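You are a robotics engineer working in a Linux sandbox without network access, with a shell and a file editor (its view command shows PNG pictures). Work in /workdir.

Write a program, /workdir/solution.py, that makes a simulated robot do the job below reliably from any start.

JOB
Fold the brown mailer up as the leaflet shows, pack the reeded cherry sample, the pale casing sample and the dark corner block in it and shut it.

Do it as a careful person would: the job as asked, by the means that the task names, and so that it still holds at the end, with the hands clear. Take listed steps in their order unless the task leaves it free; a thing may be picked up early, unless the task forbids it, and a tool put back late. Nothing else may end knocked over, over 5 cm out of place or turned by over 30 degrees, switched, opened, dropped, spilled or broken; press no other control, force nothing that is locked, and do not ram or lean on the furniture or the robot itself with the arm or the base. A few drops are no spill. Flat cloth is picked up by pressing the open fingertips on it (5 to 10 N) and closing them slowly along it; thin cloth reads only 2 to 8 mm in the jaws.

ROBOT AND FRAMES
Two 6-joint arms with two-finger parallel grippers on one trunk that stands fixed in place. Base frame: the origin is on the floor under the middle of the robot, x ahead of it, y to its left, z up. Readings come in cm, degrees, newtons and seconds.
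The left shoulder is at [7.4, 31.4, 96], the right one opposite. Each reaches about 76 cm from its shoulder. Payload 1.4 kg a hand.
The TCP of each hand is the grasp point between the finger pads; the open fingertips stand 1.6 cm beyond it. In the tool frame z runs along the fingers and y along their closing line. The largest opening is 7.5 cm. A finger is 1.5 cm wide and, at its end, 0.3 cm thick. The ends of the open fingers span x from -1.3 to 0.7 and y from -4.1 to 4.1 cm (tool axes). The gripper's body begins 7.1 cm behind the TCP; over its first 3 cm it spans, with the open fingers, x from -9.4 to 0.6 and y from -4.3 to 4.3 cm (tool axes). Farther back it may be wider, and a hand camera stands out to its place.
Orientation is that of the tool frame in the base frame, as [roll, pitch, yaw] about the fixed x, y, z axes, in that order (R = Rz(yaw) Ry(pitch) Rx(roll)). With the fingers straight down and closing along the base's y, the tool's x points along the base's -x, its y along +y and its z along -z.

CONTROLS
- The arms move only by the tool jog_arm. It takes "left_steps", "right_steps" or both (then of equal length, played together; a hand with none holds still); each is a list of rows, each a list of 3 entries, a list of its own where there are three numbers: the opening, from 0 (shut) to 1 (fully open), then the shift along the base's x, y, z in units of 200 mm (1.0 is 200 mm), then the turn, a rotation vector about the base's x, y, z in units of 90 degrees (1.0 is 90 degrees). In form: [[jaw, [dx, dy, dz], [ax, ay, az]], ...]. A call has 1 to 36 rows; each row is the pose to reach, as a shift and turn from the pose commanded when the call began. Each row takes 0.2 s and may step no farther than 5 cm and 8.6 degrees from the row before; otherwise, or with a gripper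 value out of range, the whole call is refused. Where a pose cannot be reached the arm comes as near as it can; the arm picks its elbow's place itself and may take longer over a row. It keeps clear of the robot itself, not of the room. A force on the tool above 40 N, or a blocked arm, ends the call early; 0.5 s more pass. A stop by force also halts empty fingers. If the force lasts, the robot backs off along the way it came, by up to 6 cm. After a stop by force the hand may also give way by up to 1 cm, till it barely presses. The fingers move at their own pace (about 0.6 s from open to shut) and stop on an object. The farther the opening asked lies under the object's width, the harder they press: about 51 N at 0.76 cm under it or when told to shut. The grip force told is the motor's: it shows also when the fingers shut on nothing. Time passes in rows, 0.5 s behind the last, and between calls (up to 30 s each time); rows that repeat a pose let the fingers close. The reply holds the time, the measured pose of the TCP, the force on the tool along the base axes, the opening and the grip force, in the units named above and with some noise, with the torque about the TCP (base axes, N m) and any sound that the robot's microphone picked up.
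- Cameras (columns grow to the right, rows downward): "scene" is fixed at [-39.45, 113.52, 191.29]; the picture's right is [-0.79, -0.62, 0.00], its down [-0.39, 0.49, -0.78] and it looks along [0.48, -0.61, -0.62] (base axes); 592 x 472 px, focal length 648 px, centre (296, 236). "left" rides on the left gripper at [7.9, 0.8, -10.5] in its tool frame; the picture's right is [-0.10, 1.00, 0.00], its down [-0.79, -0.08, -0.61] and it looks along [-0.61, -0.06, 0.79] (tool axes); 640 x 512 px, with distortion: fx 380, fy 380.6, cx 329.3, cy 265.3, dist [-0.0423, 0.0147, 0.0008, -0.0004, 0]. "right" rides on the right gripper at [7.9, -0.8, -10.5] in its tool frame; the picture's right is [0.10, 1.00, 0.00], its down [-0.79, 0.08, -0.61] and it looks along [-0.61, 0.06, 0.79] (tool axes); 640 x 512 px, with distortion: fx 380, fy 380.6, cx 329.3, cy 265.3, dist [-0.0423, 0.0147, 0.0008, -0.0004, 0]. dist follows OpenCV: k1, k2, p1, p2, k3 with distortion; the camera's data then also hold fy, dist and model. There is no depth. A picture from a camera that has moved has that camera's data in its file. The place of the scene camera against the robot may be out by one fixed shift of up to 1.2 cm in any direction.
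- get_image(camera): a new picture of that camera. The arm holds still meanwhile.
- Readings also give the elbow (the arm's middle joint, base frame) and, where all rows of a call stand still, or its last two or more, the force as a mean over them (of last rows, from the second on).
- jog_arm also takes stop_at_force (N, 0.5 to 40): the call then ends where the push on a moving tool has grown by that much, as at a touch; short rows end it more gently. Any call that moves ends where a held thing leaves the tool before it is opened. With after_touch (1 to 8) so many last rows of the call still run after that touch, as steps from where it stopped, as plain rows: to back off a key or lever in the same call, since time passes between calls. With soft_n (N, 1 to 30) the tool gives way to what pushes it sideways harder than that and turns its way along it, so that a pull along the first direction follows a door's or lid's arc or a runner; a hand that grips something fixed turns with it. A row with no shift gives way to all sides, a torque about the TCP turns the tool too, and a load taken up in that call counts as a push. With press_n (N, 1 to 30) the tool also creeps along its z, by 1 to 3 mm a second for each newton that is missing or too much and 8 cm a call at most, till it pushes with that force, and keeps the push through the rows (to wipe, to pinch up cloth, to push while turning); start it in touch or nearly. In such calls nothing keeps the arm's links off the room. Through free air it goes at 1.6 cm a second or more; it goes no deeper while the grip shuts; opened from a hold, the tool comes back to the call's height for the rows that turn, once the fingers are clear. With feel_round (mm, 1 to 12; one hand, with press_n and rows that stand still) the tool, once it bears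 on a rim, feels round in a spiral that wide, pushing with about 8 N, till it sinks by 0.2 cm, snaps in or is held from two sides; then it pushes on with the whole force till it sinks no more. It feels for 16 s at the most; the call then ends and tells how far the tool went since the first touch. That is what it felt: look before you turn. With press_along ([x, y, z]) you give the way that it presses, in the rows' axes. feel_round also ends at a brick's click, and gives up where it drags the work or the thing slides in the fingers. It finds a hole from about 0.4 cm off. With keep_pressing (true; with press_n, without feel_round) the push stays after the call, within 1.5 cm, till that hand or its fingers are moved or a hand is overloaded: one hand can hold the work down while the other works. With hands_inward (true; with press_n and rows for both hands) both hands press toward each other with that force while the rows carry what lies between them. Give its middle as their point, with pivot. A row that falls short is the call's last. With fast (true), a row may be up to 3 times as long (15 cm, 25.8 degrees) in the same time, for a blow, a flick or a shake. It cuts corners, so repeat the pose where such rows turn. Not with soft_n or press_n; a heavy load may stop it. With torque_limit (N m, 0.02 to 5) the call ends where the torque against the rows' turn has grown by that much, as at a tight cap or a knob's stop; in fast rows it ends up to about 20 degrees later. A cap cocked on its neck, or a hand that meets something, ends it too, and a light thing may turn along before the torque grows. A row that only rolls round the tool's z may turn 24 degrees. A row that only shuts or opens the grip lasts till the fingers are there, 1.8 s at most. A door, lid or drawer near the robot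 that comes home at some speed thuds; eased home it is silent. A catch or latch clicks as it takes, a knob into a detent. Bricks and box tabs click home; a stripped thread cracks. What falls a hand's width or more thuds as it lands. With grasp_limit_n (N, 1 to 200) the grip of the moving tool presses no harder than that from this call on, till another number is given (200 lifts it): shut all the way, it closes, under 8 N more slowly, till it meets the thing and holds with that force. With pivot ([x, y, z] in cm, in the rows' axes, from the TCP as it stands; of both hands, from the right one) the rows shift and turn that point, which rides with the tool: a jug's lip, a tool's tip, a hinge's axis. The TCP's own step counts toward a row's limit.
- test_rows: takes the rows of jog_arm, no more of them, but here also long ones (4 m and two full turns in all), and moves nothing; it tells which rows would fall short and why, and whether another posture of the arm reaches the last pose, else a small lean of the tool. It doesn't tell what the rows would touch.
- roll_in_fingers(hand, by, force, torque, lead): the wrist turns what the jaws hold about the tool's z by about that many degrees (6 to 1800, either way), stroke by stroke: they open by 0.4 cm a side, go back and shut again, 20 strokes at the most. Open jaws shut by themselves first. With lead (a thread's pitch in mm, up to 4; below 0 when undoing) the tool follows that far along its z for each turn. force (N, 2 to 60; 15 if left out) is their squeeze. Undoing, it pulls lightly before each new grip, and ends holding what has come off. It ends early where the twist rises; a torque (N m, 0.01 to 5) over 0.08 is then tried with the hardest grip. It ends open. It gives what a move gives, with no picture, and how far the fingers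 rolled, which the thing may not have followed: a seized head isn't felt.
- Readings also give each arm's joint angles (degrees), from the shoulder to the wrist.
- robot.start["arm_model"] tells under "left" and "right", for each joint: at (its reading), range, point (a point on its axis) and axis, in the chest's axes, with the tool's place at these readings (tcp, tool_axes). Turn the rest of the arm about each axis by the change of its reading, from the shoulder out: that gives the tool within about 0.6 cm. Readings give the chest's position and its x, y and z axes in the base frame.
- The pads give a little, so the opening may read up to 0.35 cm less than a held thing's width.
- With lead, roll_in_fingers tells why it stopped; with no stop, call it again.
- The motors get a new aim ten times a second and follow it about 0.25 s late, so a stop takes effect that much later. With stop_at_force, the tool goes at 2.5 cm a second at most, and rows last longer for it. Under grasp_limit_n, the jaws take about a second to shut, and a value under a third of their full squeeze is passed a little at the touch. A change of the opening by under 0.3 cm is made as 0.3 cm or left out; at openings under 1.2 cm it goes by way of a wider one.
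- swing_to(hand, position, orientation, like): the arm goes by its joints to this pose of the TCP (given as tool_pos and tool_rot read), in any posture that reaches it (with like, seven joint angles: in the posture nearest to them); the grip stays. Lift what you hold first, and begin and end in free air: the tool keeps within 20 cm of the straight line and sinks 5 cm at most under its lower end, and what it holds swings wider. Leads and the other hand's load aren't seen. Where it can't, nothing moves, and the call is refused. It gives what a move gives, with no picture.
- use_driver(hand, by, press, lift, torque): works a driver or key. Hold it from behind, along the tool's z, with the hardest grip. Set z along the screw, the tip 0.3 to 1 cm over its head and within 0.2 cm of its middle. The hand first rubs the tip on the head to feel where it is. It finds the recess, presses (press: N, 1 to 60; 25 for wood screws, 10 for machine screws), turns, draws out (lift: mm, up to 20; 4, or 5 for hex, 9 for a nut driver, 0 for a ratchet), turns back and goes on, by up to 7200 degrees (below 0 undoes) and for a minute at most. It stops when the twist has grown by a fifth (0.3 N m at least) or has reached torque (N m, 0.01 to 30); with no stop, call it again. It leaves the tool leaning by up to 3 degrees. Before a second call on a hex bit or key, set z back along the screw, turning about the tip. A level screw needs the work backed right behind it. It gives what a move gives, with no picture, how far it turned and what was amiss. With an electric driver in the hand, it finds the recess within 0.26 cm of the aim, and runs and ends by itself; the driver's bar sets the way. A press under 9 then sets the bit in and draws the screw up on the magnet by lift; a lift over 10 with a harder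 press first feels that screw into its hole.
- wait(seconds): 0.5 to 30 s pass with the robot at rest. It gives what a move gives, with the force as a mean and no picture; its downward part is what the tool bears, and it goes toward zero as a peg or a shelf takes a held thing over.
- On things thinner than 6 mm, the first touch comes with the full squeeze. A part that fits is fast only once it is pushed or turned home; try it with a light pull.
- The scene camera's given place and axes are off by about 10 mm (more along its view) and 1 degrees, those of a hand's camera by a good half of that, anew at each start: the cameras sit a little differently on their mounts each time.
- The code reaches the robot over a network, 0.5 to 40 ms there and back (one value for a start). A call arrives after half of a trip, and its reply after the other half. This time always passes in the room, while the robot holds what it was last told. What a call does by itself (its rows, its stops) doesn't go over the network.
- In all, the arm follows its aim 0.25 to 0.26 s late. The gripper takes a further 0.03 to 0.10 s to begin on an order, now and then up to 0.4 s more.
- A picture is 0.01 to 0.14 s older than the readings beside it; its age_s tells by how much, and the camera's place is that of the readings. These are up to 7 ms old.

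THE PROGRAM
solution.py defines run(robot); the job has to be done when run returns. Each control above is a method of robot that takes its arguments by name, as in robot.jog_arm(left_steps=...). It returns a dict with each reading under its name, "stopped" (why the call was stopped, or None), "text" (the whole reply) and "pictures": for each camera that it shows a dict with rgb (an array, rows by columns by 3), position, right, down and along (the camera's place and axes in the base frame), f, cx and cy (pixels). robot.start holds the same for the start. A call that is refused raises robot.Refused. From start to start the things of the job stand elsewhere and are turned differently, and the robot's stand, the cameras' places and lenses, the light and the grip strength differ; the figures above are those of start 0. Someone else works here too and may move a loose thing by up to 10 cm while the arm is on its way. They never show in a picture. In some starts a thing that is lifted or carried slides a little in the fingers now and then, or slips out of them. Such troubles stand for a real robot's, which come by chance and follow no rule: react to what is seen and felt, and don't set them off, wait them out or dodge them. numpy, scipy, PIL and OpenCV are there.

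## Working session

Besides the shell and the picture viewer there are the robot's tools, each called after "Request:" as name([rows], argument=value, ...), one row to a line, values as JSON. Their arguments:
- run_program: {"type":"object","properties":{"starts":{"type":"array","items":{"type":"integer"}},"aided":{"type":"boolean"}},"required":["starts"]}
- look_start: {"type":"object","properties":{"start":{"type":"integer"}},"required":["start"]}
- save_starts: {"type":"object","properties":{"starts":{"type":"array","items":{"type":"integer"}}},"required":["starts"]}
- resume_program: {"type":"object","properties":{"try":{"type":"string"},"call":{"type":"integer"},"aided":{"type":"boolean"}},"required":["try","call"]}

Start 0 reads:
t: 0.0
left_tool_pos: [21.6, 50.46, 101.91]
left_tool_rot: [179.3, -0.1, -179.7]
left_force: [0.0, -0.1, 0.5]
left_moment: [0.01, 0.01, -0.02]
left_opening: 7.49
left_grip_force: 0.1
left_joint angles: [-45.4, 3.2, 0.0, 92.4, 84.0, 90.5, -45.1]
left_elbow: [8.5, 32.5, 122.43]
right_tool_pos: [26.63, -5.68, 95.37]
right_tool_rot: [179.3, 0.0, -179.8]
right_force: [-0.2, -0.3, -0.3]
right_moment: [-0.02, 0.03, 0.0]
right_opening: 7.49
right_grip_force: 0.1
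right_joint angles: [44.0, 16.6, 0.0, 91.5, 71.4, 89.5, 43.8]
right_elbow: [12.89, -23.4, 121.3]
chest position: [-0.02, 0.0, 96.0]
chest axes: [[1.0, -0.0004, 0.0], [0.0004, 1.0, 0.0], [0.0, 0.0, 1.0]]
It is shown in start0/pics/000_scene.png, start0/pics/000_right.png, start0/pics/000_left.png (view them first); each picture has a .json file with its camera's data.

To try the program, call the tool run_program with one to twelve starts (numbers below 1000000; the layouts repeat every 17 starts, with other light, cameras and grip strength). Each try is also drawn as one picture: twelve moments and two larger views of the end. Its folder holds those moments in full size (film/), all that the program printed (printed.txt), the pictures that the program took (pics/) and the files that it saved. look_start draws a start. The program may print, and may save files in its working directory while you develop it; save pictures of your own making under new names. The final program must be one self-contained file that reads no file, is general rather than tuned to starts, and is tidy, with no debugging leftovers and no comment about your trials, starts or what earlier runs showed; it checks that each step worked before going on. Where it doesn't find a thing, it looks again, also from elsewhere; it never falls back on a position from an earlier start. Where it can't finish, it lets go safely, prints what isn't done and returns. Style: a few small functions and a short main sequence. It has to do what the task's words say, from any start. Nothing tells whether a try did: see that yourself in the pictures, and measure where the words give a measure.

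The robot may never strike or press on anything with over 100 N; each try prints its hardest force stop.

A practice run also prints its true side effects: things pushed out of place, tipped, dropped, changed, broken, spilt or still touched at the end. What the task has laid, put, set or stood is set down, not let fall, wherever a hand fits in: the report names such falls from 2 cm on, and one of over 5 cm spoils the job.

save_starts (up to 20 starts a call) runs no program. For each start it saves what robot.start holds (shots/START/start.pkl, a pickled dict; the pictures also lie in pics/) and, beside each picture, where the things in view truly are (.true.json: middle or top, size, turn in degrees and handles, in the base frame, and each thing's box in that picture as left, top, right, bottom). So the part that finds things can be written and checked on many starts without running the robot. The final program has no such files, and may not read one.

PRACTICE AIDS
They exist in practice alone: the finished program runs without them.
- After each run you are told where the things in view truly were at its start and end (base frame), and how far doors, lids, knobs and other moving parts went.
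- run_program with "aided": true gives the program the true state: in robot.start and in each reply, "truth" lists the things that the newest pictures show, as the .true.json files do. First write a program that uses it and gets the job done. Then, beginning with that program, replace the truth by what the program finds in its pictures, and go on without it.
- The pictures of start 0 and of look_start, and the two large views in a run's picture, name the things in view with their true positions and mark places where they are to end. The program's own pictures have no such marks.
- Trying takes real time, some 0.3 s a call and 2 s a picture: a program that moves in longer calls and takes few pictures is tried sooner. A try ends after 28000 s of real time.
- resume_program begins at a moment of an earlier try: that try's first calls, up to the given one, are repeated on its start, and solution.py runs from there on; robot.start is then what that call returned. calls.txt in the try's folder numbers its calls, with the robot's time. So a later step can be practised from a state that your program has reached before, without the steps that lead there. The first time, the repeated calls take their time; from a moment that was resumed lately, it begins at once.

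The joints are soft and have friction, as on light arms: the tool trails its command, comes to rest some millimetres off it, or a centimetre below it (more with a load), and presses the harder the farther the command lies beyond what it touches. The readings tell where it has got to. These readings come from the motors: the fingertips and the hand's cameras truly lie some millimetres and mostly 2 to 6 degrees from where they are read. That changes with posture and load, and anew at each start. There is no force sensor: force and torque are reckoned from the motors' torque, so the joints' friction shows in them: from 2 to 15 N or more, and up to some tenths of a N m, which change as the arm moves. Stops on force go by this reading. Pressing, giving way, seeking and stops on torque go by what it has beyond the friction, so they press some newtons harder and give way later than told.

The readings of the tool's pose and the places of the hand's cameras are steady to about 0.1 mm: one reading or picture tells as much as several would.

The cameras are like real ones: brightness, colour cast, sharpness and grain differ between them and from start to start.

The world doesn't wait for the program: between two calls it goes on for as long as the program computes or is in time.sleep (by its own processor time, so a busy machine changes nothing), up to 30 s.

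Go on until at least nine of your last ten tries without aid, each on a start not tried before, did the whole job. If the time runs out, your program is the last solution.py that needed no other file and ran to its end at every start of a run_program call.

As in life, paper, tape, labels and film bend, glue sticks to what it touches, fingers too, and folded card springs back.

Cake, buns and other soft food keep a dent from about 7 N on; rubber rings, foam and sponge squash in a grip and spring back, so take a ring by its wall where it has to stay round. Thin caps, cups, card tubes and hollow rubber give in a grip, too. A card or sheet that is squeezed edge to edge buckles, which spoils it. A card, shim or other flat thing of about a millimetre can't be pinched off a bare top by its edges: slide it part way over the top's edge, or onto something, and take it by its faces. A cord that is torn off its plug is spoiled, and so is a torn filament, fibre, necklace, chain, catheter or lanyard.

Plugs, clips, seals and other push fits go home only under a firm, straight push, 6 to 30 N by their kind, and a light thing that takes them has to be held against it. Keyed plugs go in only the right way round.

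```bash
cd /workdir; ls -laR . | head -50; cat start0/pics/*.json; nproc; free -g; python3 -V
```

```text
.:
total 16
drwxr-xr-x  4 agent agent 4096 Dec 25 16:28 .
drwxr-xr-x 22 root  root  4096 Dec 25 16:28 ..
drwxr-xr-x  2 agent agent 4096 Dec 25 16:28 pics
drwxr-xr-x  3 agent agent 4096 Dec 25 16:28 start0

./pics:
total 8
drwxr-xr-x 2 agent agent 4096 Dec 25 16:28 .
drwxr-xr-x 4 agent agent 4096 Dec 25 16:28 ..

./start0:
total 12
drwxr-xr-x 3 agent agent 4096 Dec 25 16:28 .
drwxr-xr-x 4 agent agent 4096 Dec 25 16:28 ..
drwxr-xr-x 2 agent agent 4096 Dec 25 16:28 pics

./start0/pics:
total 1356
drwxr-xr-x 2 agent agent   4096 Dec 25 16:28 .
drwxr-xr-x 3 agent agent   4096 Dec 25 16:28 ..
-rw-r--r-- 1 agent agent    276 Jan  1  1970 000_left.json
-rw-r--r-- 1 agent agent 466911 Jan  1  1970 000_left.png
-rw-r--r-- 1 agent agent    271 Jan  1  1970 000_right.json
-rw-r--r-- 1 agent agent 485221 Jan  1  1970 000_right.png
-rw-r--r-- 1 agent agent    196 Jan  1  1970 000_scene.json
-rw-r--r-- 1 agent agent 411678 Jan  1  1970 000_scene.png
{"position": [13.62, 51.07, 112.36], "right": [0.0939, 0.9955, 0.0098], "down": [0.7888, -0.0805, 0.6093], "along": [0.6074, -0.0495, -0.7929], "f": 380.0, "cx": 329.3, "cy": 265.3, "fy": 380.6, "dist": [-0.0423, 0.0147, 0.0008, -0.0004, 0], "model": "radial", "age_s": 0.086}{"position": [18.76, -6.6, 105.92], "right": [-0.0988, 0.9951, 0.0098], "down": [0.7868, 0.072, 0.6131], "along": [0.6093, 0.0684, -0.79], "f": 380.0, "cx": 329.3, "cy": 265.3, "fy": 380.6, "dist": [-0.0423, 0.0147, 0.0008, -0.0004, 0], "model": "radial", "age_s": 0.108}{"position": [-39.45, 113.52, 191.29], "right": [-0.7862, -0.618, 0.0], "down": [-0.385, 0.4897, -0.7823], "along": [0.4835, -0.615, -0.6229], "f": 648.4, "cx": 296.0, "cy": 236.0, "age_s": 0.115}2
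               total        used        free      shared  buff/cache   available
Mem:               3           0           3           0           0           3
Swap:              0           0           0
Python 3.13.15
```

View /workdir/start0/pics/000_scene.png

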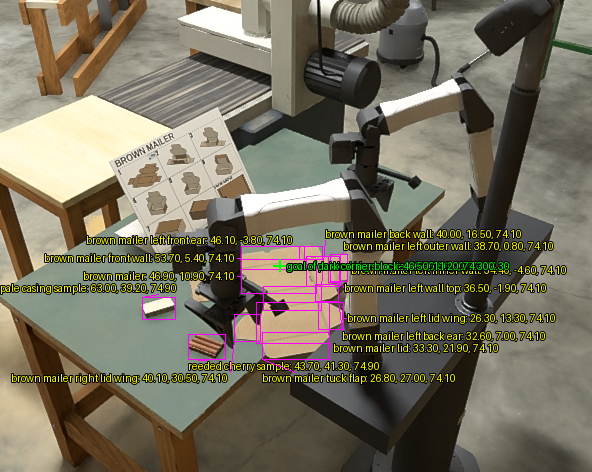

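View /workdir/start0/pics/000_right.png

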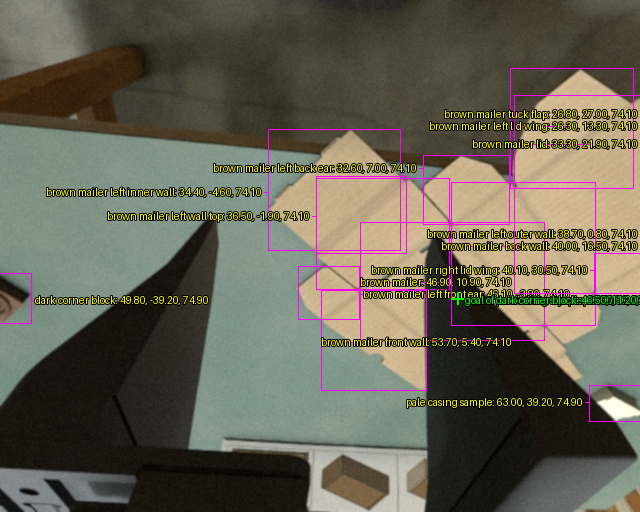

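View /workdir/start0/pics/000_left.png

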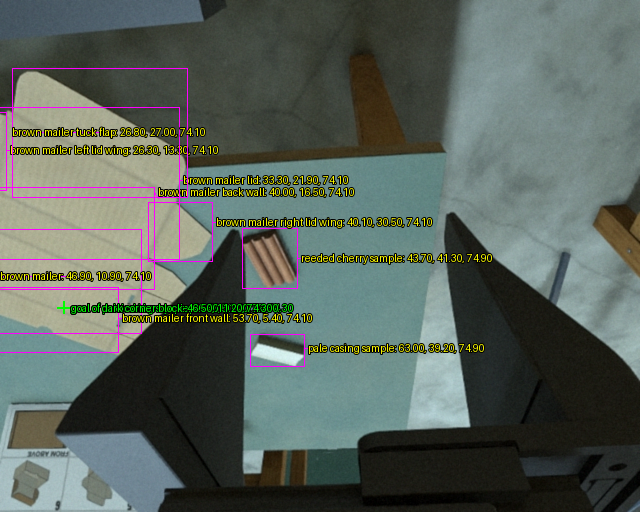

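Request:
save_starts(starts=[0,1,2,3,4,5,6,7,8,9,10,11,12,13,14,15,16])

```text
shots/0: start.pkl, pics/000_scene.true.json, pics/000_right.true.json, pics/000_left.true.json
shots/1: start.pkl, pics/000_scene.true.json, pics/000_right.true.json, pics/000_left.true.json
shots/2: start.pkl, pics/000_scene.true.json, pics/000_right.true.json, pics/000_left.true.json
shots/3: start.pkl, pics/000_scene.true.json, pics/000_right.true.json, pics/000_left.true.json
shots/4: start.pkl, pics/000_scene.true.json, pics/000_right.true.json, pics/000_left.true.json
shots/5: start.pkl, pics/000_scene.true.json, pics/000_right.true.json, pics/000_left.true.json
shots/6: start.pkl, pics/000_scene.true.json, pics/000_right.true.json, pics/000_left.true.json
shots/7: start.pkl, pics/000_scene.true.json, pics/000_right.true.json, pics/000_left.true.json
shots/8: start.pkl, pics/000_scene.true.json, pics/000_right.true.json, pics/000_left.true.json
shots/9: start.pkl, pics/000_scene.true.json, pics/000_right.true.json, pics/000_left.true.json
shots/10: start.pkl, pics/000_scene.true.json, pics/000_right.true.json, pics/000_left.true.json
shots/11: start.pkl, pics/000_scene.true.json, pics/000_right.true.json, pics/000_left.true.json
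shots/12: start.pkl, pics/000_scene.true.json, pics/000_right.true.json, pics/000_left.true.json
shots/13: start.pkl, pics/000_scene.true.json, pics/000_right.true.json, pics/000_left.true.json
shots/14: start.pkl, pics/000_scene.true.json, pics/000_right.true.json, pics/000_left.true.json
shots/15: start.pkl, pics/000_scene.true.json, pics/000_right.true.json, pics/000_left.true.json
shots/16: start.pkl, pics/000_scene.true.json, pics/000_right.true.json, pics/000_left.true.json
```

```bash
cd /workdir; ls -R shots/0; cat shots/0/pics/000_scene.true.json | python3 -m json.tool --compact | head -c 6000; python3 -c "
import pickle
s=pickle.load(open('shots/0/start.pkl','rb'))
for k,v in s.items():
    if k=='pictures':
        for c,p in v.items(): print(c,{a:(b.shape if hasattr(b,'shape') and b.size>10 else b) for a,b in p.items()})
    else: print(k,':',v)
"; pip list 2>/dev/null
```

```text
shots/0:
pics
start.pkl

shots/0/pics:
000_left.json
000_left.png
000_left.true.json
000_right.json
000_right.png
000_right.true.json
000_scene.json
000_scene.png
000_scene.true.json
{"time_s":0.0,"things":[{"name":"brown mailer","centre":[46.9,10.9,74.1],"size":[19.6,11.3,0.3],"yaw":51.0,"tilt":0,"foot_top_z":[74.0,74.3],"box":[241,259,316,293]},{"name":"reeded cherry sample","centre":[43.7,41.3,74.9],"size":[4.4,7.5,1.8],"yaw":103.0,"tilt":0,"foot_top_z":[74.0,75.8],"box":[188,334,225,359]},{"name":"brown mailer inside","top":[46.5,11.2,74.3],"size":[15.2,8.6],"yaw":51.0},{"name":"pale casing sample","centre":[63.0,39.2,74.9],"size":[4.4,7.5,1.8],"yaw":153.0,"tilt":0,"foot_top_z":[74.0,75.8],"box":[142,297,175,319]},{"name":"dark corner block","centre":[49.8,-39.2,74.9],"size":[4.6,4.6,1.8],"yaw":45.0,"tilt":0,"foot_top_z":[74.0,75.8]},{"name":"brown mailer left inner wall","centre":[34.4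,-4.6,74.1],"handles":[[32.9,-6.4,74.1]],"moves":"turns","axis":[-0.78,0.63,0.0],"pivot":[36.3,-2.2,74.1],"now":0.0,"shut_open":[90.0,0.0],"box":[330,254,347,281]},{"name":"brown mailer left wall top","centre":[36.5,-1.9,74.1],"moves":"turns","axis":[-0.78,0.63,0.0],"pivot":[36.8,-1.6,74.1],"now":0.0,"shut_open":[90.0,0.0],"box":[328,256,340,282]},{"name":"brown mailer left outer wall","centre":[38.7,0.8,74.1],"moves":"turns","axis":[-0.78,0.63,0.0],"pivot":[40.7,3.3,74.1],"now":-0.0,"shut_open":[90.0,0.0],"box":[306,256,339,286]},{"name":"brown mailer left back ear","centre":[32.6,7.0,74.1],"handles":[[31.7,5.2,74.1]],"moves":"turns","axis":[-0.78,0.63,0.0],"pivot":[34.0,9.1,74.1],"now":0.0,"shut_open":[90.0,0.0],"box":[315,284,338,301]},{"name":"brown mailer left lid wing","centre":[26.3,13.3,74.1],"handles":[[24.0,12.2,74.1]],"moves":"turns","axis":[-0.78,0.63,0.0],"pivot":[27.9,15.0,74.1],"now":0.0,"shut_open":[90.0,0.0],"box":[318,302,343,329]},{"name":"brown mailer left front ear","centre":[46.1,-3.8,74.1],"handles":[[44.6,-5.1,74.1]],"moves":"turns","axis":[-0.78,0.63,0.0],"pivot":[47.8,-2.0,74.1],"now":-0.0,"shut_open":[90.0,0.0],"box":[299,246,322,259]},{"name":"brown mailer back wall","centre":[40.0,16.5,74.1],"moves":"turns","axis":[0.63,0.78,0.0],"pivot":[42.5,14.5,74.1],"now":-0.0,"shut_open":[90.0,0.0],"box":[263,286,321,310]},{"name":"brown mailer lid","centre":[33.3,21.9,74.1],"moves":"turns","axis":[0.63,0.78,0.0],"pivot":[37.5,18.4,74.1],"now":-0.0,"shut_open":[90.0,0.0],"box":[256,302,329,343]},{"name":"brown mailer front wall","centre":[53.7,5.4,74.1],"moves":"turns","axis":[-0.63,-0.78,0.0],"pivot":[51.3,7.4,74.1],"now":0.0,"shut_open":[90.0,0.0],"box":[241,246,304,269]},{"name":"brown mailer tuck flap","centre":[26.8,27.0,74.1],"handles":[[25.2,28.3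,74.1]],"moves":"turns","axis":[0.63,0.78,0.0],"pivot":[29.0,25.3,74.1],"now":-0.0,"shut_open":[90.0,0.0],"box":[262,332,329,359]},{"name":"brown mailer right lid wing","centre":[40.1,30.5,74.1],"handles":[[40.7,33.0,74.1]],"moves":"turns","axis":[0.78,-0.63,0.0],"pivot":[38.8,28.5,74.1],"now":0.0,"shut_open":[90.0,0.0],"box":[234,314,260,341]}]}
stopped : None
text : t: 0.0
left_tool_pos: [21.6, 50.46, 101.91]
left_tool_rot: [179.3, -0.1, -179.7]
left_force: [0.0, -0.1, 0.5]
left_moment: [0.01, 0.01, -0.02]
left_opening: 7.49
left_grip_force: 0.1
left_joint angles: [-45.4, 3.2, 0.0, 92.4, 84.0, 90.5, -45.1]
left_elbow: [8.5, 32.5, 122.43]
right_tool_pos: [26.63, -5.68, 95.37]
right_tool_rot: [179.3, 0.0, -179.8]
right_force: [-0.2, -0.3, -0.3]
right_moment: [-0.02, 0.03, 0.0]
right_opening: 7.49
right_grip_force: 0.1
right_joint angles: [44.0, 16.6, 0.0, 91.5, 71.4, 89.5, 43.8]
right_elbow: [12.89, -23.4, 121.3]
chest position: [-0.02, 0.0, 96.0]
chest axes: [[1.0, -0.0004, 0.0], [0.0004, 1.0, 0.0], [0.0, 0.0, 1.0]]
t : 0.0
left_tool_pos : [21.6, 50.46, 101.91]
left_tool_rot : [179.3, -0.1, -179.7]
left_force : [0.0, -0.1, 0.5]
left_moment : [0.01, 0.01, -0.02]
left_opening : 7.49
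left_grip_force : 0.1
left_joint angles : [-45.4, 3.2, 0.0, 92.4, 84.0, 90.5, -45.1]
left_elbow : [8.5, 32.5, 122.43]
right_tool_pos : [26.63, -5.68, 95.37]
right_tool_rot : [179.3, 0.0, -179.8]
right_force : [-0.2, -0.3, -0.3]
right_moment : [-0.02, 0.03, 0.0]
right_opening : 7.49
right_grip_force : 0.1
right_joint angles : [44.0, 16.6, 0.0, 91.5, 71.4, 89.5, 43.8]
right_elbow : [12.89, -23.4, 121.3]
chest position : [-0.02, 0.0, 96.0]
chest axes : [[1.0, -0.0004, 0.0], [0.0004, 1.0, 0.0], [0.0, 0.0, 1.0]]
scene {'position': array([-39.45, 113.52, 191.29]), 'right': array([-0.7862, -0.618 ,  0.    ]), 'down': array([-0.385 ,  0.4897, -0.7823]), 'along': array([ 0.4835, -0.615 , -0.6229]), 'f': 648.4, 'cx': 296.0, 'cy': 236.0, 'age_s': 0.115, 'rgb': (472, 592, 3)}
right {'position': array([ 18.76,  -6.6 , 105.92]), 'right': array([-0.0988,  0.9951,  0.0098]), 'down': array([0.7868, 0.072 , 0.6131]), 'along': array([ 0.6093,  0.0684, -0.79  ]), 'f': 380.0, 'cx': 329.3, 'cy': 265.3, 'fy': 380.6, 'dist': array([-0.0423,  0.0147,  0.0008, -0.0004,  0.    ]), 'model': 'radial', 'age_s': 0.108, 'rgb': (512, 640, 3)}
left {'position': array([ 13.62,  51.07, 112.36]), 'right': array([0.0939, 0.9955, 0.0098]), 'down': array([ 0.7888, -0.0805,  0.6093]), 'along': array([ 0.6074, -0.0495, -0.7929]), 'f': 380.0, 'cx': 329.3, 'cy': 265.3, 'fy': 380.6, 'dist': array([-0.0423,  0.0147,  0.0008, -0.0004,  0.    ]), 'model': 'radial', 'age_s': 0.086, 'rgb': (512, 640, 3)}
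arm_model : {'left': {'at': [-45.39, 3.2, 0.0, 92.43, 83.98, 90.55, -45.09], 'range': [[-148.0, 173.0], [-88.0, 118.0], [0.0, 0.0], [2.0, 175.0], [-88.0, 88.0], [2.0, 178.0], [-118.0, 118.0]], 'point': [[6.0, 30.0, -4.09], [7.41, 31.42, 0.0], [7.41, 31.42, 0.0], [8.44, 32.47, 26.36], [25.97, 50.25, 29.93], [28.78, 53.1, 22.56], [26.0, 50.33, 19.0]], 'axis': [[0.0, 0.0, -1.0], [-0.712, 0.7022, 0.0], [0.0, 0.0, 0.0], [-0.712, 0.7022, 0.0], [-0.712, 0.7022, 0.0], [0.7022, 0.7119, 0.0069], [0.002, -0.0116, 0.9999]], 'slides': [False, False, False, False, False, False, False], 'tcp': [21.58, 50.46, 5.91], 'tool_axes': [[-1.0, -0.0054, 0.0019], [-0.0054, 0.9999, 0.0116], [-0.002, 0.0116, -0.9999]]}, 'right': {'at': [43.98, 16.64, 0.0, 91.45, 71.43, 89.55, 43.8], 'range': [[-148.0, 173.0], [-88.0, 118.0], [0.0, 0.0], [2.0, 175.0], [-88.0, 88.0], [2.0, 178.0], [-118.0, 118.0]], 'point': [[6.0, -30.0, -4.09], [7.44, -28.61, 0.0], [7.44, -28.61, 0.0], [12.88, -23.36, 25.29], [30.98, -5.89, 23.39], [33.86, -3.11, 16.02], [31.02, -5.81, 12.46]], 'axis': [[0.0, 0.0, 1.0], [-0.6945, 0.7195, 0.0], [0.0, 0.0, 0.0], [-0.6945, 0.7195, 0.0], [-0.6945, 0.7195, 0.0], [-0.7195, -0.6944, -0.0083], [0.0005, 0.0115, -0.9999]], 'slides': [False, False, False, False, False, False, False], 'tcp': [26.63, -5.67, -0.64], 'tool_axes': [[-1.0, -0.0033, -0.0005], [-0.0033, 0.9999, 0.0114], [0.0005, 0.0115, -0.9999]]}}
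```

```bash
cd /workdir; mkdir -p tmp; python3 -c "
from PIL import Image
ims=[Image.open(f'shots/{i}/pics/000_scene.png') for i in range(17)]
for k in range(3):
    W=Image.new('RGB',(592*3,472*2))
    for j,im in enumerate(ims[6*k:6*k+6]): W.paste(im,(592*(j%3),472*(j//3)))
    W.save(f'tmp/sc{k}.png')
"
```

```text
(no output)
```

View /workdir/tmp/sc0.png

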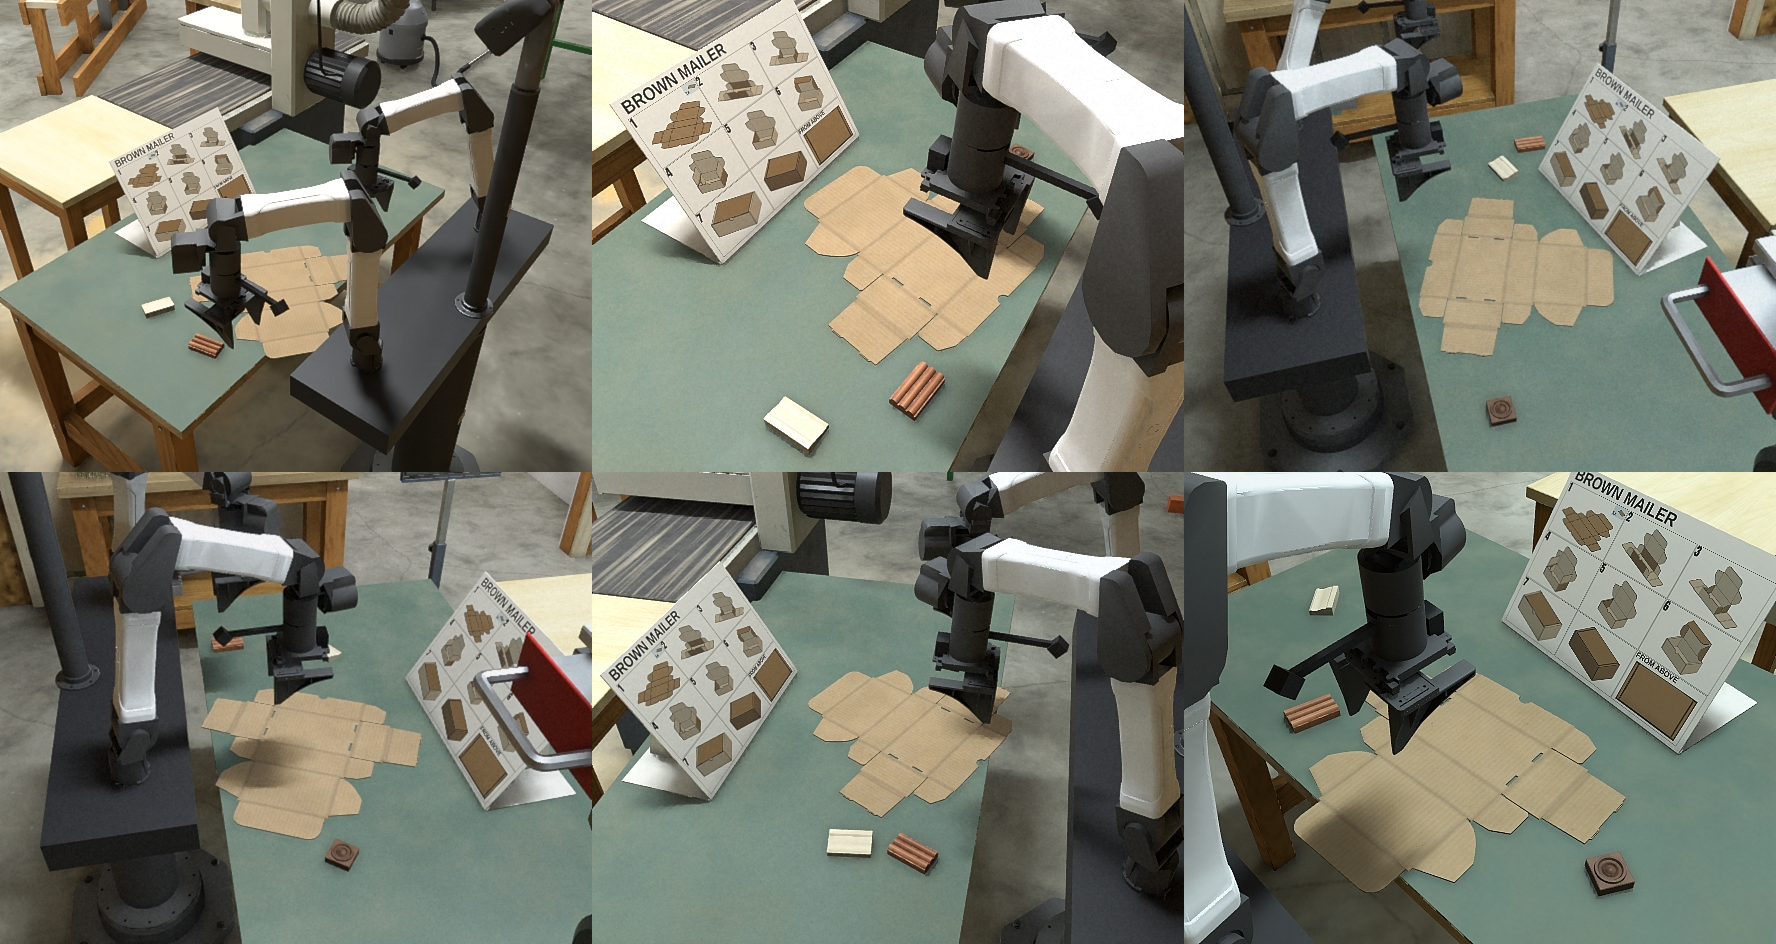

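View /workdir/tmp/sc1.png

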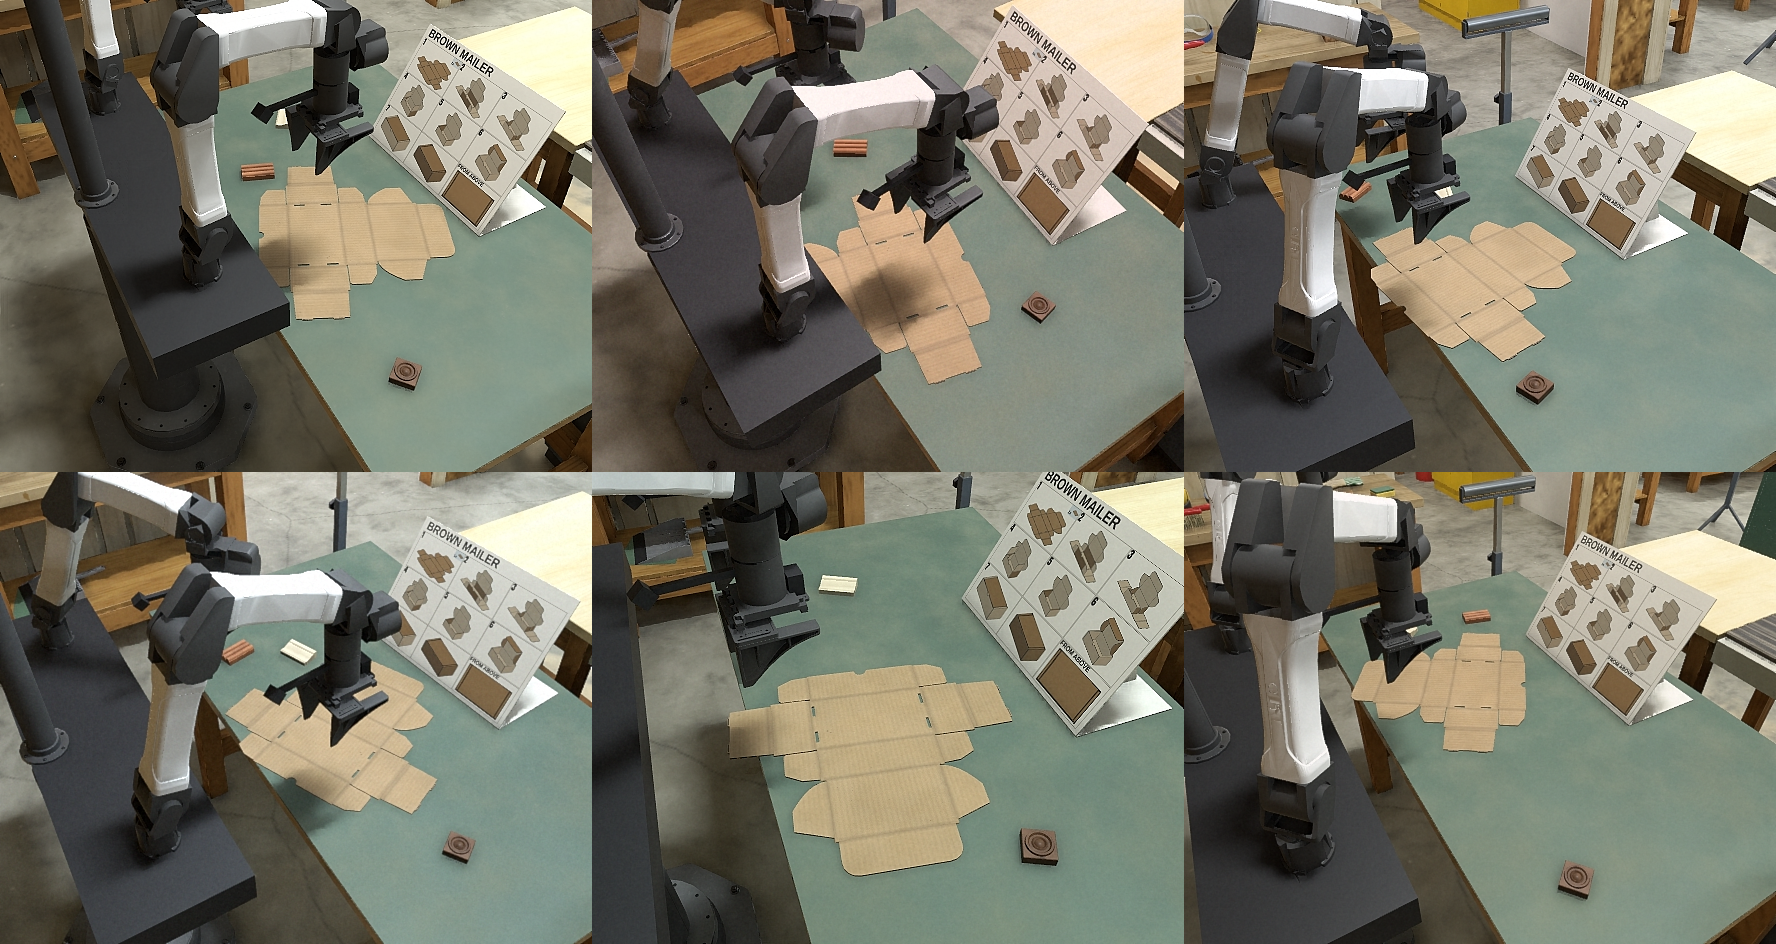

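View /workdir/tmp/sc2.png

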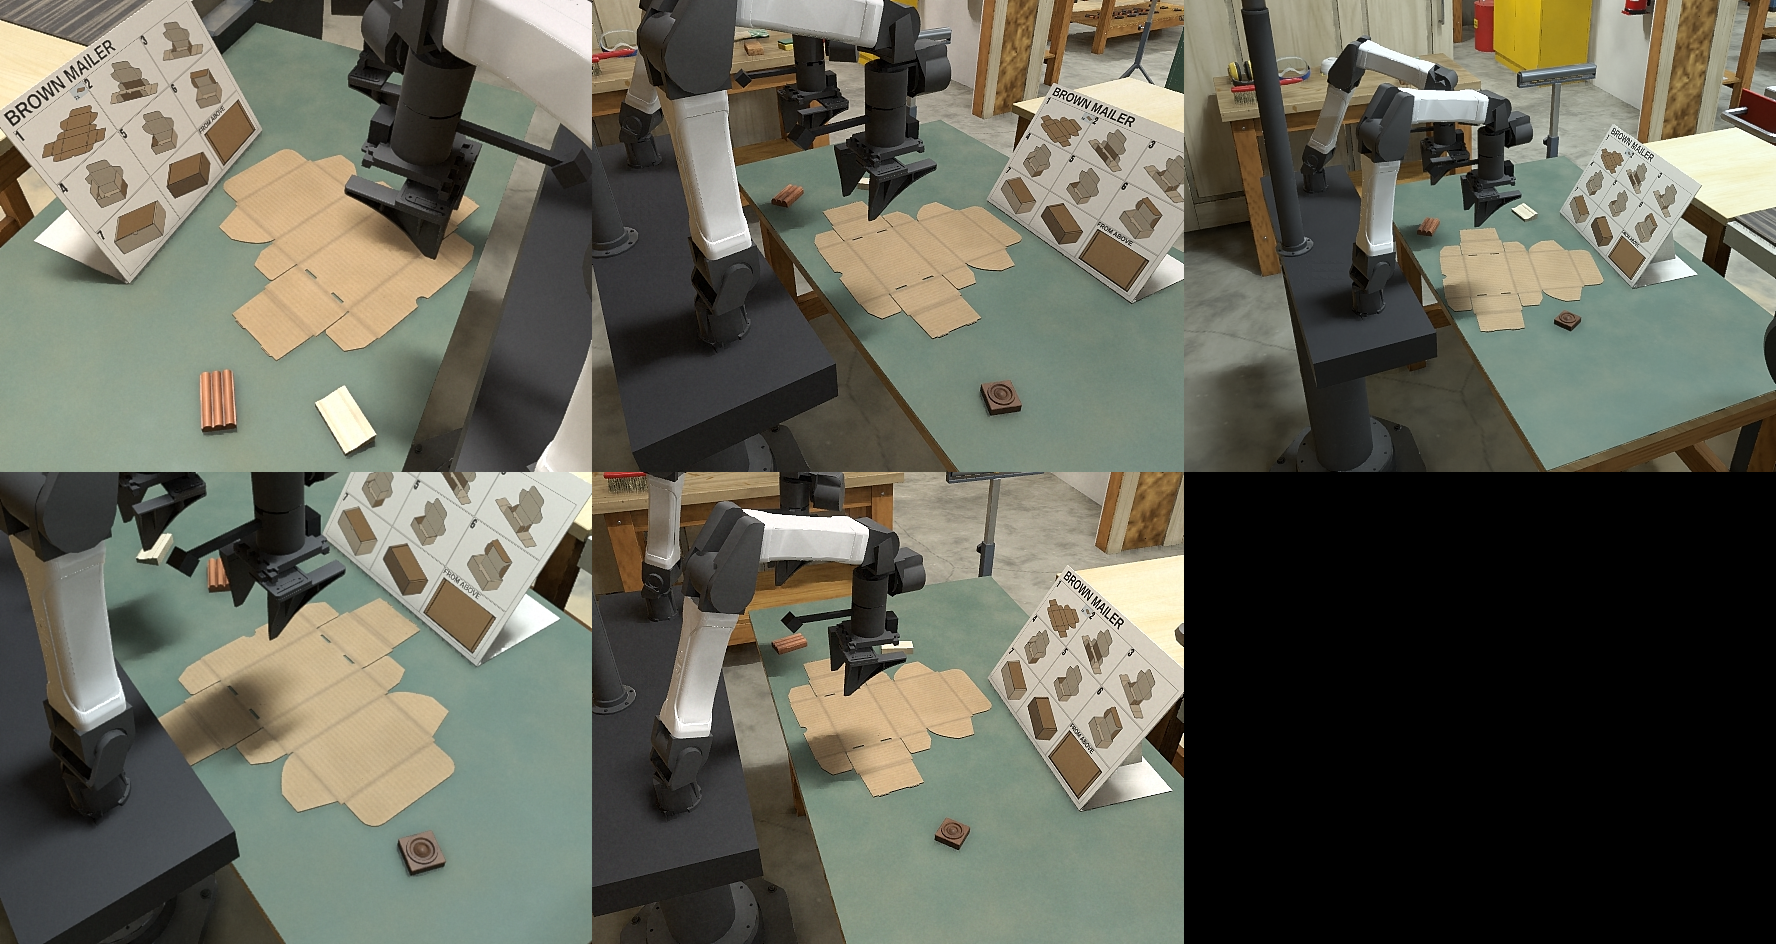

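```bash
cd /workdir; python3 -c "
import json,pickle,glob
for i in range(17):
    T={}
    for f in glob.glob(f'shots/{i}/pics/*.true.json'):
        for t in json.load(open(f))['things']: T[t['name']]=t
    s=pickle.load(open(f'shots/{i}/start.pkl','rb'))
    print(i,'L',s['left_tool_pos'],'R',s['right_tool_pos'],'cam',s['pictures']['scene']['position'], s['chest position'])
    for n,t in T.items():
        if 'size' in t: print('    ',n,t.get('centre',t.get('top')),t['size'],t['yaw'])
"; python3 -c "
import importlib.metadata as m
print([d.name+' '+d.version for d in m.distributions()])"
```

```text
0 L [21.6, 50.46, 101.91] R [26.63, -5.68, 95.37] cam [-39.45 113.52 191.29] [-0.02, 0.0, 96.0]
     brown mailer [46.9, 10.9, 74.1] [19.6, 11.3, 0.3] 51.0
     reeded cherry sample [43.7, 41.3, 74.9] [4.4, 7.5, 1.8] 103.0
     brown mailer inside [46.5, 11.2, 74.3] [15.2, 8.6] 51.0
     pale casing sample [63.0, 39.2, 74.9] [4.4, 7.5, 1.8] 153.0
     dark corner block [49.8, -39.2, 74.9] [4.6, 4.6, 1.8] 45.0
1 L [25.27, 10.29, 101.42] R [33.66, -20.53, 98.77] cam [ 14.92  55.03 148.29] [0.01, 0.0, 96.01]
     brown mailer [37.4, -6.8, 74.1] [19.6, 11.3, 0.3] -102.0
     reeded cherry sample [29.8, 17.2, 74.9] [4.4, 7.5, 1.8] -6.0
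     brown mailer inside [37.8, -6.9, 74.3] [15.2, 8.6] -102.0
     pale casing sample [41.3, 30.1, 74.9] [4.4, 7.5, 1.8] 88.0
     dark corner block [37.7, -39.5, 74.9] [4.6, 4.6, 1.8] 80.0
2 L [37.6, 44.68, 95.23] R [27.7, -18.55, 101.77] cam [  21.25 -113.38  177.8 ] [0.0, -0.02, 95.99]
     brown mailer [42.9, -18.8, 74.1] [19.6, 11.3, 0.3] -111.0
     reeded cherry sample [66.4, 21.1, 74.9] [4.4, 7.5, 1.8] 87.0
     brown mailer inside [43.2, -19.0, 74.3] [15.2, 8.6] -111.0
     pale casing sample [56.7, 12.7, 74.9] [4.4, 7.5, 1.8] 16.0
     dark corner block [37.6, -54.4, 74.9] [4.6, 4.6, 1.8] -91.0
3 L [26.17, 7.35, 97.63] R [32.95, -21.61, 95.29] cam [  17.6  -111.57  164.91] [-0.01, -0.01, 95.98]
     brown mailer [42.0, -12.2, 74.1] [19.6, 11.3, 0.3] 154.0
     reeded cherry sample [28.2, 23.0, 74.9] [4.4, 7.5, 1.8] -88.0
     brown mailer inside [41.8, -12.6, 74.3] [15.2, 8.6] 154.0
     pale casing sample [51.6, 15.7, 74.9] [4.4, 7.5, 1.8] -150.0
     dark corner block [40.3, -45.6, 74.9] [4.6, 4.6, 1.8] -129.0
4 L [31.76, 10.86, 98.68] R [35.55, -16.81, 95.34] cam [ 27.07  93.07 162.6 ] [-0.01, -0.0, 95.99]
     brown mailer [43.0, -5.1, 74.1] [19.6, 11.3, 0.3] -115.0
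     reeded cherry sample [41.1, 24.8, 74.9] [4.4, 7.5, 1.8] 68.0
     brown mailer inside [43.4, -5.2, 74.3] [15.2, 8.6] -115.0
     pale casing sample [52.0, 25.2, 74.9] [4.4, 7.5, 1.8] -81.0
     dark corner block [42.9, -31.6, 74.9] [4.6, 4.6, 1.8] -100.0
5 L [28.72, 42.61, 95.15] R [33.7, -20.31, 95.26] cam [  6.02 -63.52 144.07] [-0.01, -0.02, 95.99]
     brown mailer [54.5, -15.2, 74.1] [19.6, 11.3, 0.3] 93.0
     reeded cherry sample [40.3, 6.7, 74.9] [4.4, 7.5, 1.8] -103.0
     brown mailer inside [54.1, -15.2, 74.3] [15.2, 8.6] 93.0
     pale casing sample [60.2, 31.0, 74.9] [4.4, 7.5, 1.8] -46.0
     dark corner block [49.0, -43.4, 74.9] [4.6, 4.6, 1.8] 59.0
6 L [31.34, 36.75, 94.9] R [28.2, -27.55, 101.95] cam [ -15.26 -106.99  170.82] [-0.01, -0.01, 95.98]
     brown mailer [34.3, -20.4, 74.1] [19.6, 11.3, 0.3] -116.0
     reeded cherry sample [32.5, 3.9, 74.9] [4.4, 7.5, 1.8] -111.0
     brown mailer inside [34.7, -20.6, 74.3] [15.2, 8.6] -116.0
     pale casing sample [48.5, 20.6, 74.9] [4.4, 7.5, 1.8] -34.0
     dark corner block [30.6, -58.8, 74.9] [4.6, 4.6, 1.8] -52.0
7 L [27.38, 1.54, 98.2] R [30.53, -31.25, 97.48] cam [ -7.62 -85.05 179.09] [0.0, -0.0, 95.99]
     brown mailer [33.4, -26.9, 74.1] [19.6, 11.3, 0.3] 76.0
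     reeded cherry sample [41.4, 9.1, 74.9] [4.4, 7.5, 1.8] 55.0
     brown mailer inside [33.0, -26.8, 74.3] [15.2, 8.6] 76.0
     pale casing sample [40.8, 23.7, 74.9] [4.4, 7.5, 1.8] -86.0
     dark corner block [49.0, -46.8, 74.9] [4.6, 4.6, 1.8] -77.0
8 L [34.9, 18.43, 95.27] R [30.96, -12.16, 95.23] cam [ -4.89 -98.58 155.91] [-0.01, 0.01, 96.01]
     brown mailer [41.1, -7.6, 74.1] [19.6, 11.3, 0.3] -83.0
     reeded cherry sample [37.9, 36.7, 74.9] [4.4, 7.5, 1.8] -58.0
     brown mailer inside [41.5, -7.6, 74.3] [15.2, 8.6] -83.0
     pale casing sample [55.8, 23.9, 74.9] [4.4, 7.5, 1.8] -18.0
     dark corner block [40.2, -39.2, 74.9] [4.6, 4.6, 1.8] 109.0
9 L [27.29, 2.39, 95.31] R [36.57, -28.82, 95.19] cam [ -3.01 -92.72 172.03] [0.01, 0.01, 96.0]
     brown mailer [45.6, -16.9, 74.1] [19.6, 11.3, 0.3] -66.0
     reeded cherry sample [42.9, 19.2, 74.9] [4.4, 7.5, 1.8] 103.0
     brown mailer inside [45.9, -16.8, 74.3] [15.2, 8.6] -66.0
     pale casing sample [55.5, 11.4, 74.9] [4.4, 7.5, 1.8] 20.0
     dark corner block [52.6, -50.3, 74.9] [4.6, 4.6, 1.8] -58.0
10 L [31.78, 10.31, 95.34] R [30.94, -12.44, 95.29] cam [ 29.72 -73.08 144.25] [-0.0, 0.01, 96.01]
     brown mailer [50.1, -8.3, 74.1] [19.6, 11.3, 0.3] 170.0
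     reeded cherry sample [43.5, 29.8, 74.9] [4.4, 7.5, 1.8] -92.0
     brown mailer inside [50.0, -8.7, 74.3] [15.2, 8.6] 170.0
     pale casing sample [56.3, 30.6, 74.9] [4.4, 7.5, 1.8] 62.0
     dark corner block [63.2, -39.9, 74.9] [4.6, 4.6, 1.8] -116.0
11 L [29.42, 56.0, 95.4] R [26.82, -5.4, 95.29] cam [  7.73 -74.63 142.61] [-0.01, -0.01, 96.01]
     brown mailer [51.9, 6.2, 74.1] [19.6, 11.3, 0.3] 57.0
     reeded cherry sample [67.4, 33.8, 74.9] [4.4, 7.5, 1.8] 76.0
     brown mailer inside [51.6, 6.4, 74.3] [15.2, 8.6] 57.0
     pale casing sample [45.7, 37.4, 74.9] [4.4, 7.5, 1.8] -138.0
     dark corner block [40.5, -46.7, 74.9] [4.6, 4.6, 1.8] 129.0
12 L [26.1, 8.69, 101.76] R [35.51, -17.13, 95.38] cam [ 22.16  52.03 147.46] [-0.01, -0.01, 96.0]
     brown mailer [37.6, -6.1, 74.1] [19.6, 11.3, 0.3] -113.0
     reeded cherry sample [45.6, 25.9, 74.9] [4.4, 7.5, 1.8] 34.0
     brown mailer inside [37.9, -6.2, 74.3] [15.2, 8.6] -113.0
     pale casing sample [29.7, 21.0, 74.9] [4.4, 7.5, 1.8] -125.0
     dark corner block [44.2, -33.2, 74.9] [4.6, 4.6, 1.8] 175.0
13 L [32.7, 7.21, 95.28] R [29.14, -26.49, 97.85] cam [ -2.35 -84.35 134.75] [-0.0, 0.0, 96.01]
     brown mailer [42.4, -14.4, 74.1] [19.6, 11.3, 0.3] -92.0
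     reeded cherry sample [33.6, 18.7, 74.9] [4.4, 7.5, 1.8] 127.0
     brown mailer inside [42.8, -14.4, 74.3] [15.2, 8.6] -92.0
     pale casing sample [54.6, 13.4, 74.9] [4.4, 7.5, 1.8] -134.0
     dark corner block [37.9, -52.2, 74.9] [4.6, 4.6, 1.8] 69.0
14 L [32.41, 7.82, 95.31] R [32.59, -22.12, 98.79] cam [ -15.23 -140.52  166.87] [0.01, -0.0, 96.0]
     brown mailer [40.9, -12.5, 74.1] [19.6, 11.3, 0.3] -105.0
     reeded cherry sample [34.1, 15.5, 74.9] [4.4, 7.5, 1.8] -37.0
     brown mailer inside [41.3, -12.6, 74.3] [15.2, 8.6] -105.0
     pale casing sample [63.3, 12.5, 74.9] [4.4, 7.5, 1.8] 7.0
     dark corner block [49.8, -37.9, 74.9] [4.6, 4.6, 1.8] 119.0
15 L [27.36, 1.75, 95.38] R [31.86, -23.21, 95.29] cam [  3.54 -75.99 148.33] [-0.01, -0.01, 96.02]
     brown mailer [40.0, -18.6, 74.1] [19.6, 11.3, 0.3] -177.0
     reeded cherry sample [42.7, 8.7, 74.9] [4.4, 7.5, 1.8] 152.0
     brown mailer inside [40.0, -19.0, 74.3] [15.2, 8.6] -177.0
     pale casing sample [36.4, 22.7, 74.9] [4.4, 7.5, 1.8] -48.0
     dark corner block [36.3, -53.6, 74.9] [4.6, 4.6, 1.8] -108.0
16 L [30.05, 15.04, 99.98] R [35.42, -17.31, 95.31] cam [  14.54 -108.26  160.84] [-0.01, -0.01, 95.99]
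     brown mailer [41.6, -4.5, 74.1] [19.6, 11.3, 0.3] -86.0
     reeded cherry sample [33.2, 26.8, 74.9] [4.4, 7.5, 1.8] 104.0
     brown mailer inside [42.0, -4.5, 74.3] [15.2, 8.6] -86.0
     pale casing sample [57.8, 17.8, 74.9] [4.4, 7.5, 1.8] -105.0
     dark corner block [48.6, -40.5, 74.9] [4.6, 4.6, 1.8] -137.0
['opencv-python-headless 4.12.0.88', 'PyOpenGL 3.1.10', 'scipy 1.16.1', 'pillow 12.3.0', 'fsspec 2024.12.0', 'numpy 2.3.5', 'absl-py 2.2.2', 'glfw 2.10.0', 'mujoco 3.10.0', 'etils 1.12.0', 'typing_extensions 4.15.0', 'importlib_resources 6.4.4', 'zipp 3.21.0']
```

```bash
cd /workdir; python3 -c "
import cv2,numpy as np
im=cv2.imread('shots/5/pics/000_scene.png')
a=cv2.resize(im[0:290,310:592],None,fx=3.5,fy=3.5,interpolation=cv2.INTER_CUBIC)
im=cv2.imread('shots/12/pics/000_scene.png')
b=cv2.resize(im[0:290,0:282],None,fx=3.5,fy=3.5,interpolation=cv2.INTER_CUBIC)
cv2.imwrite('tmp/leaf.png',np.hstack([a,b]))
"; python3 -c "
import json,pickle,glob
T={}
for f in glob.glob(f'shots/10/pics/*.true.json'):
    for t in json.load(open(f))['things']: T[t['name']]=t
for t in T.values(): t.pop('box',0); print(t)
"
```

```text
{'name': 'brown mailer', 'centre': [50.1, -8.3, 74.1], 'size': [19.6, 11.3, 0.3], 'yaw': 170.0, 'tilt': 0, 'foot_top_z': [74.0, 74.3]}
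{'name': 'reeded cherry sample', 'centre': [43.5, 29.8, 74.9], 'size': [4.4, 7.5, 1.8], 'yaw': -92.0, 'tilt': 0, 'foot_top_z': [74.0, 75.8]}
{'name': 'brown mailer inside', 'top': [50.0, -8.7, 74.3], 'size': [15.2, 8.6], 'yaw': 170.0}
{'name': 'pale casing sample', 'centre': [56.3, 30.6, 74.9], 'size': [4.4, 7.5, 1.8], 'yaw': 62.0, 'tilt': 0, 'foot_top_z': [74.0, 75.8]}
{'name': 'dark corner block', 'centre': [63.2, -39.9, 74.9], 'size': [4.6, 4.6, 1.8], 'yaw': -116.0, 'tilt': 0, 'foot_top_z': [74.0, 75.8]}
{'name': 'brown mailer right back ear', 'centre': [36.8, -14.9, 74.1], 'handles': [[35.0, -14.2, 74.1]], 'moves': 'turns', 'axis': [0.17, 0.99, 0.0], 'pivot': [39.3, -15.5, 74.1], 'now': 0.0, 'shut_open': [90.0, 0.0]}
{'name': 'brown mailer right wall top', 'centre': [33.8, -5.6, 74.1], 'moves': 'turns', 'axis': [0.17, 0.99, 0.0], 'pivot': [34.2, -5.7, 74.1], 'now': -0.0, 'shut_open': [90.0, 0.0]}
{'name': 'brown mailer right inner wall', 'centre': [30.5, -5.1, 74.1], 'handles': [[28.2, -4.7, 74.1]], 'moves': 'turns', 'axis': [0.17, 0.99, 0.0], 'pivot': [33.5, -5.6, 74.1], 'now': -0.0, 'shut_open': [90.0, 0.0]}
{'name': 'brown mailer right outer wall', 'centre': [37.3, -6.2, 74.1], 'moves': 'turns', 'axis': [0.17, 0.99, 0.0], 'pivot': [40.4, -6.7, 74.1], 'now': -0.0, 'shut_open': [90.0, 0.0]}
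{'name': 'brown mailer right front ear', 'centre': [39.7, 2.2, 74.1], 'handles': [[37.7, 2.1, 74.1]], 'moves': 'turns', 'axis': [0.17, 0.99, 0.0], 'pivot': [42.2, 2.0, 74.1], 'now': -0.0, 'shut_open': [90.0, 0.0]}
{'name': 'brown mailer right lid wing', 'centre': [36.3, -23.8, 74.1], 'handles': [[33.9, -24.5, 74.1]], 'moves': 'turns', 'axis': [0.17, 0.99, 0.0], 'pivot': [38.7, -24.0, 74.1], 'now': 0.0, 'shut_open': [90.0, 0.0]}
{'name': 'brown mailer back wall', 'centre': [48.6, -17.0, 74.1], 'moves': 'turns', 'axis': [-0.99, 0.17, 0.0], 'pivot': [49.2, -13.9, 74.1], 'now': -0.0, 'shut_open': [90.0, 0.0]}
{'name': 'brown mailer lid', 'centre': [47.2, -25.6, 74.1], 'moves': 'turns', 'axis': [-0.99, 0.17, 0.0], 'pivot': [48.1, -20.1, 74.1], 'now': -0.0, 'shut_open': [90.0, 0.0]}
{'name': 'brown mailer front wall', 'centre': [51.6, 0.3, 74.1], 'moves': 'turns', 'axis': [0.99, -0.17, 0.0], 'pivot': [51.0, -2.8, 74.1], 'now': 0.0, 'shut_open': [90.0, 0.0]}
{'name': 'brown mailer tuck flap', 'centre': [45.9, -33.7, 74.1], 'handles': [[45.5, -35.7, 74.1]], 'moves': 'turns', 'axis': [-0.99, 0.17, 0.0], 'pivot': [46.3, -30.9, 74.1], 'now': -0.0, 'shut_open': [90.0, 0.0]}
{'name': 'brown mailer left back ear', 'centre': [60.5, -18.9, 74.1], 'handles': [[62.5, -18.8, 74.1]], 'moves': 'turns', 'axis': [-0.17, -0.99, 0.0], 'pivot': [58.0, -18.7, 74.1], 'now': 0.0, 'shut_open': [90.0, 0.0]}
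```

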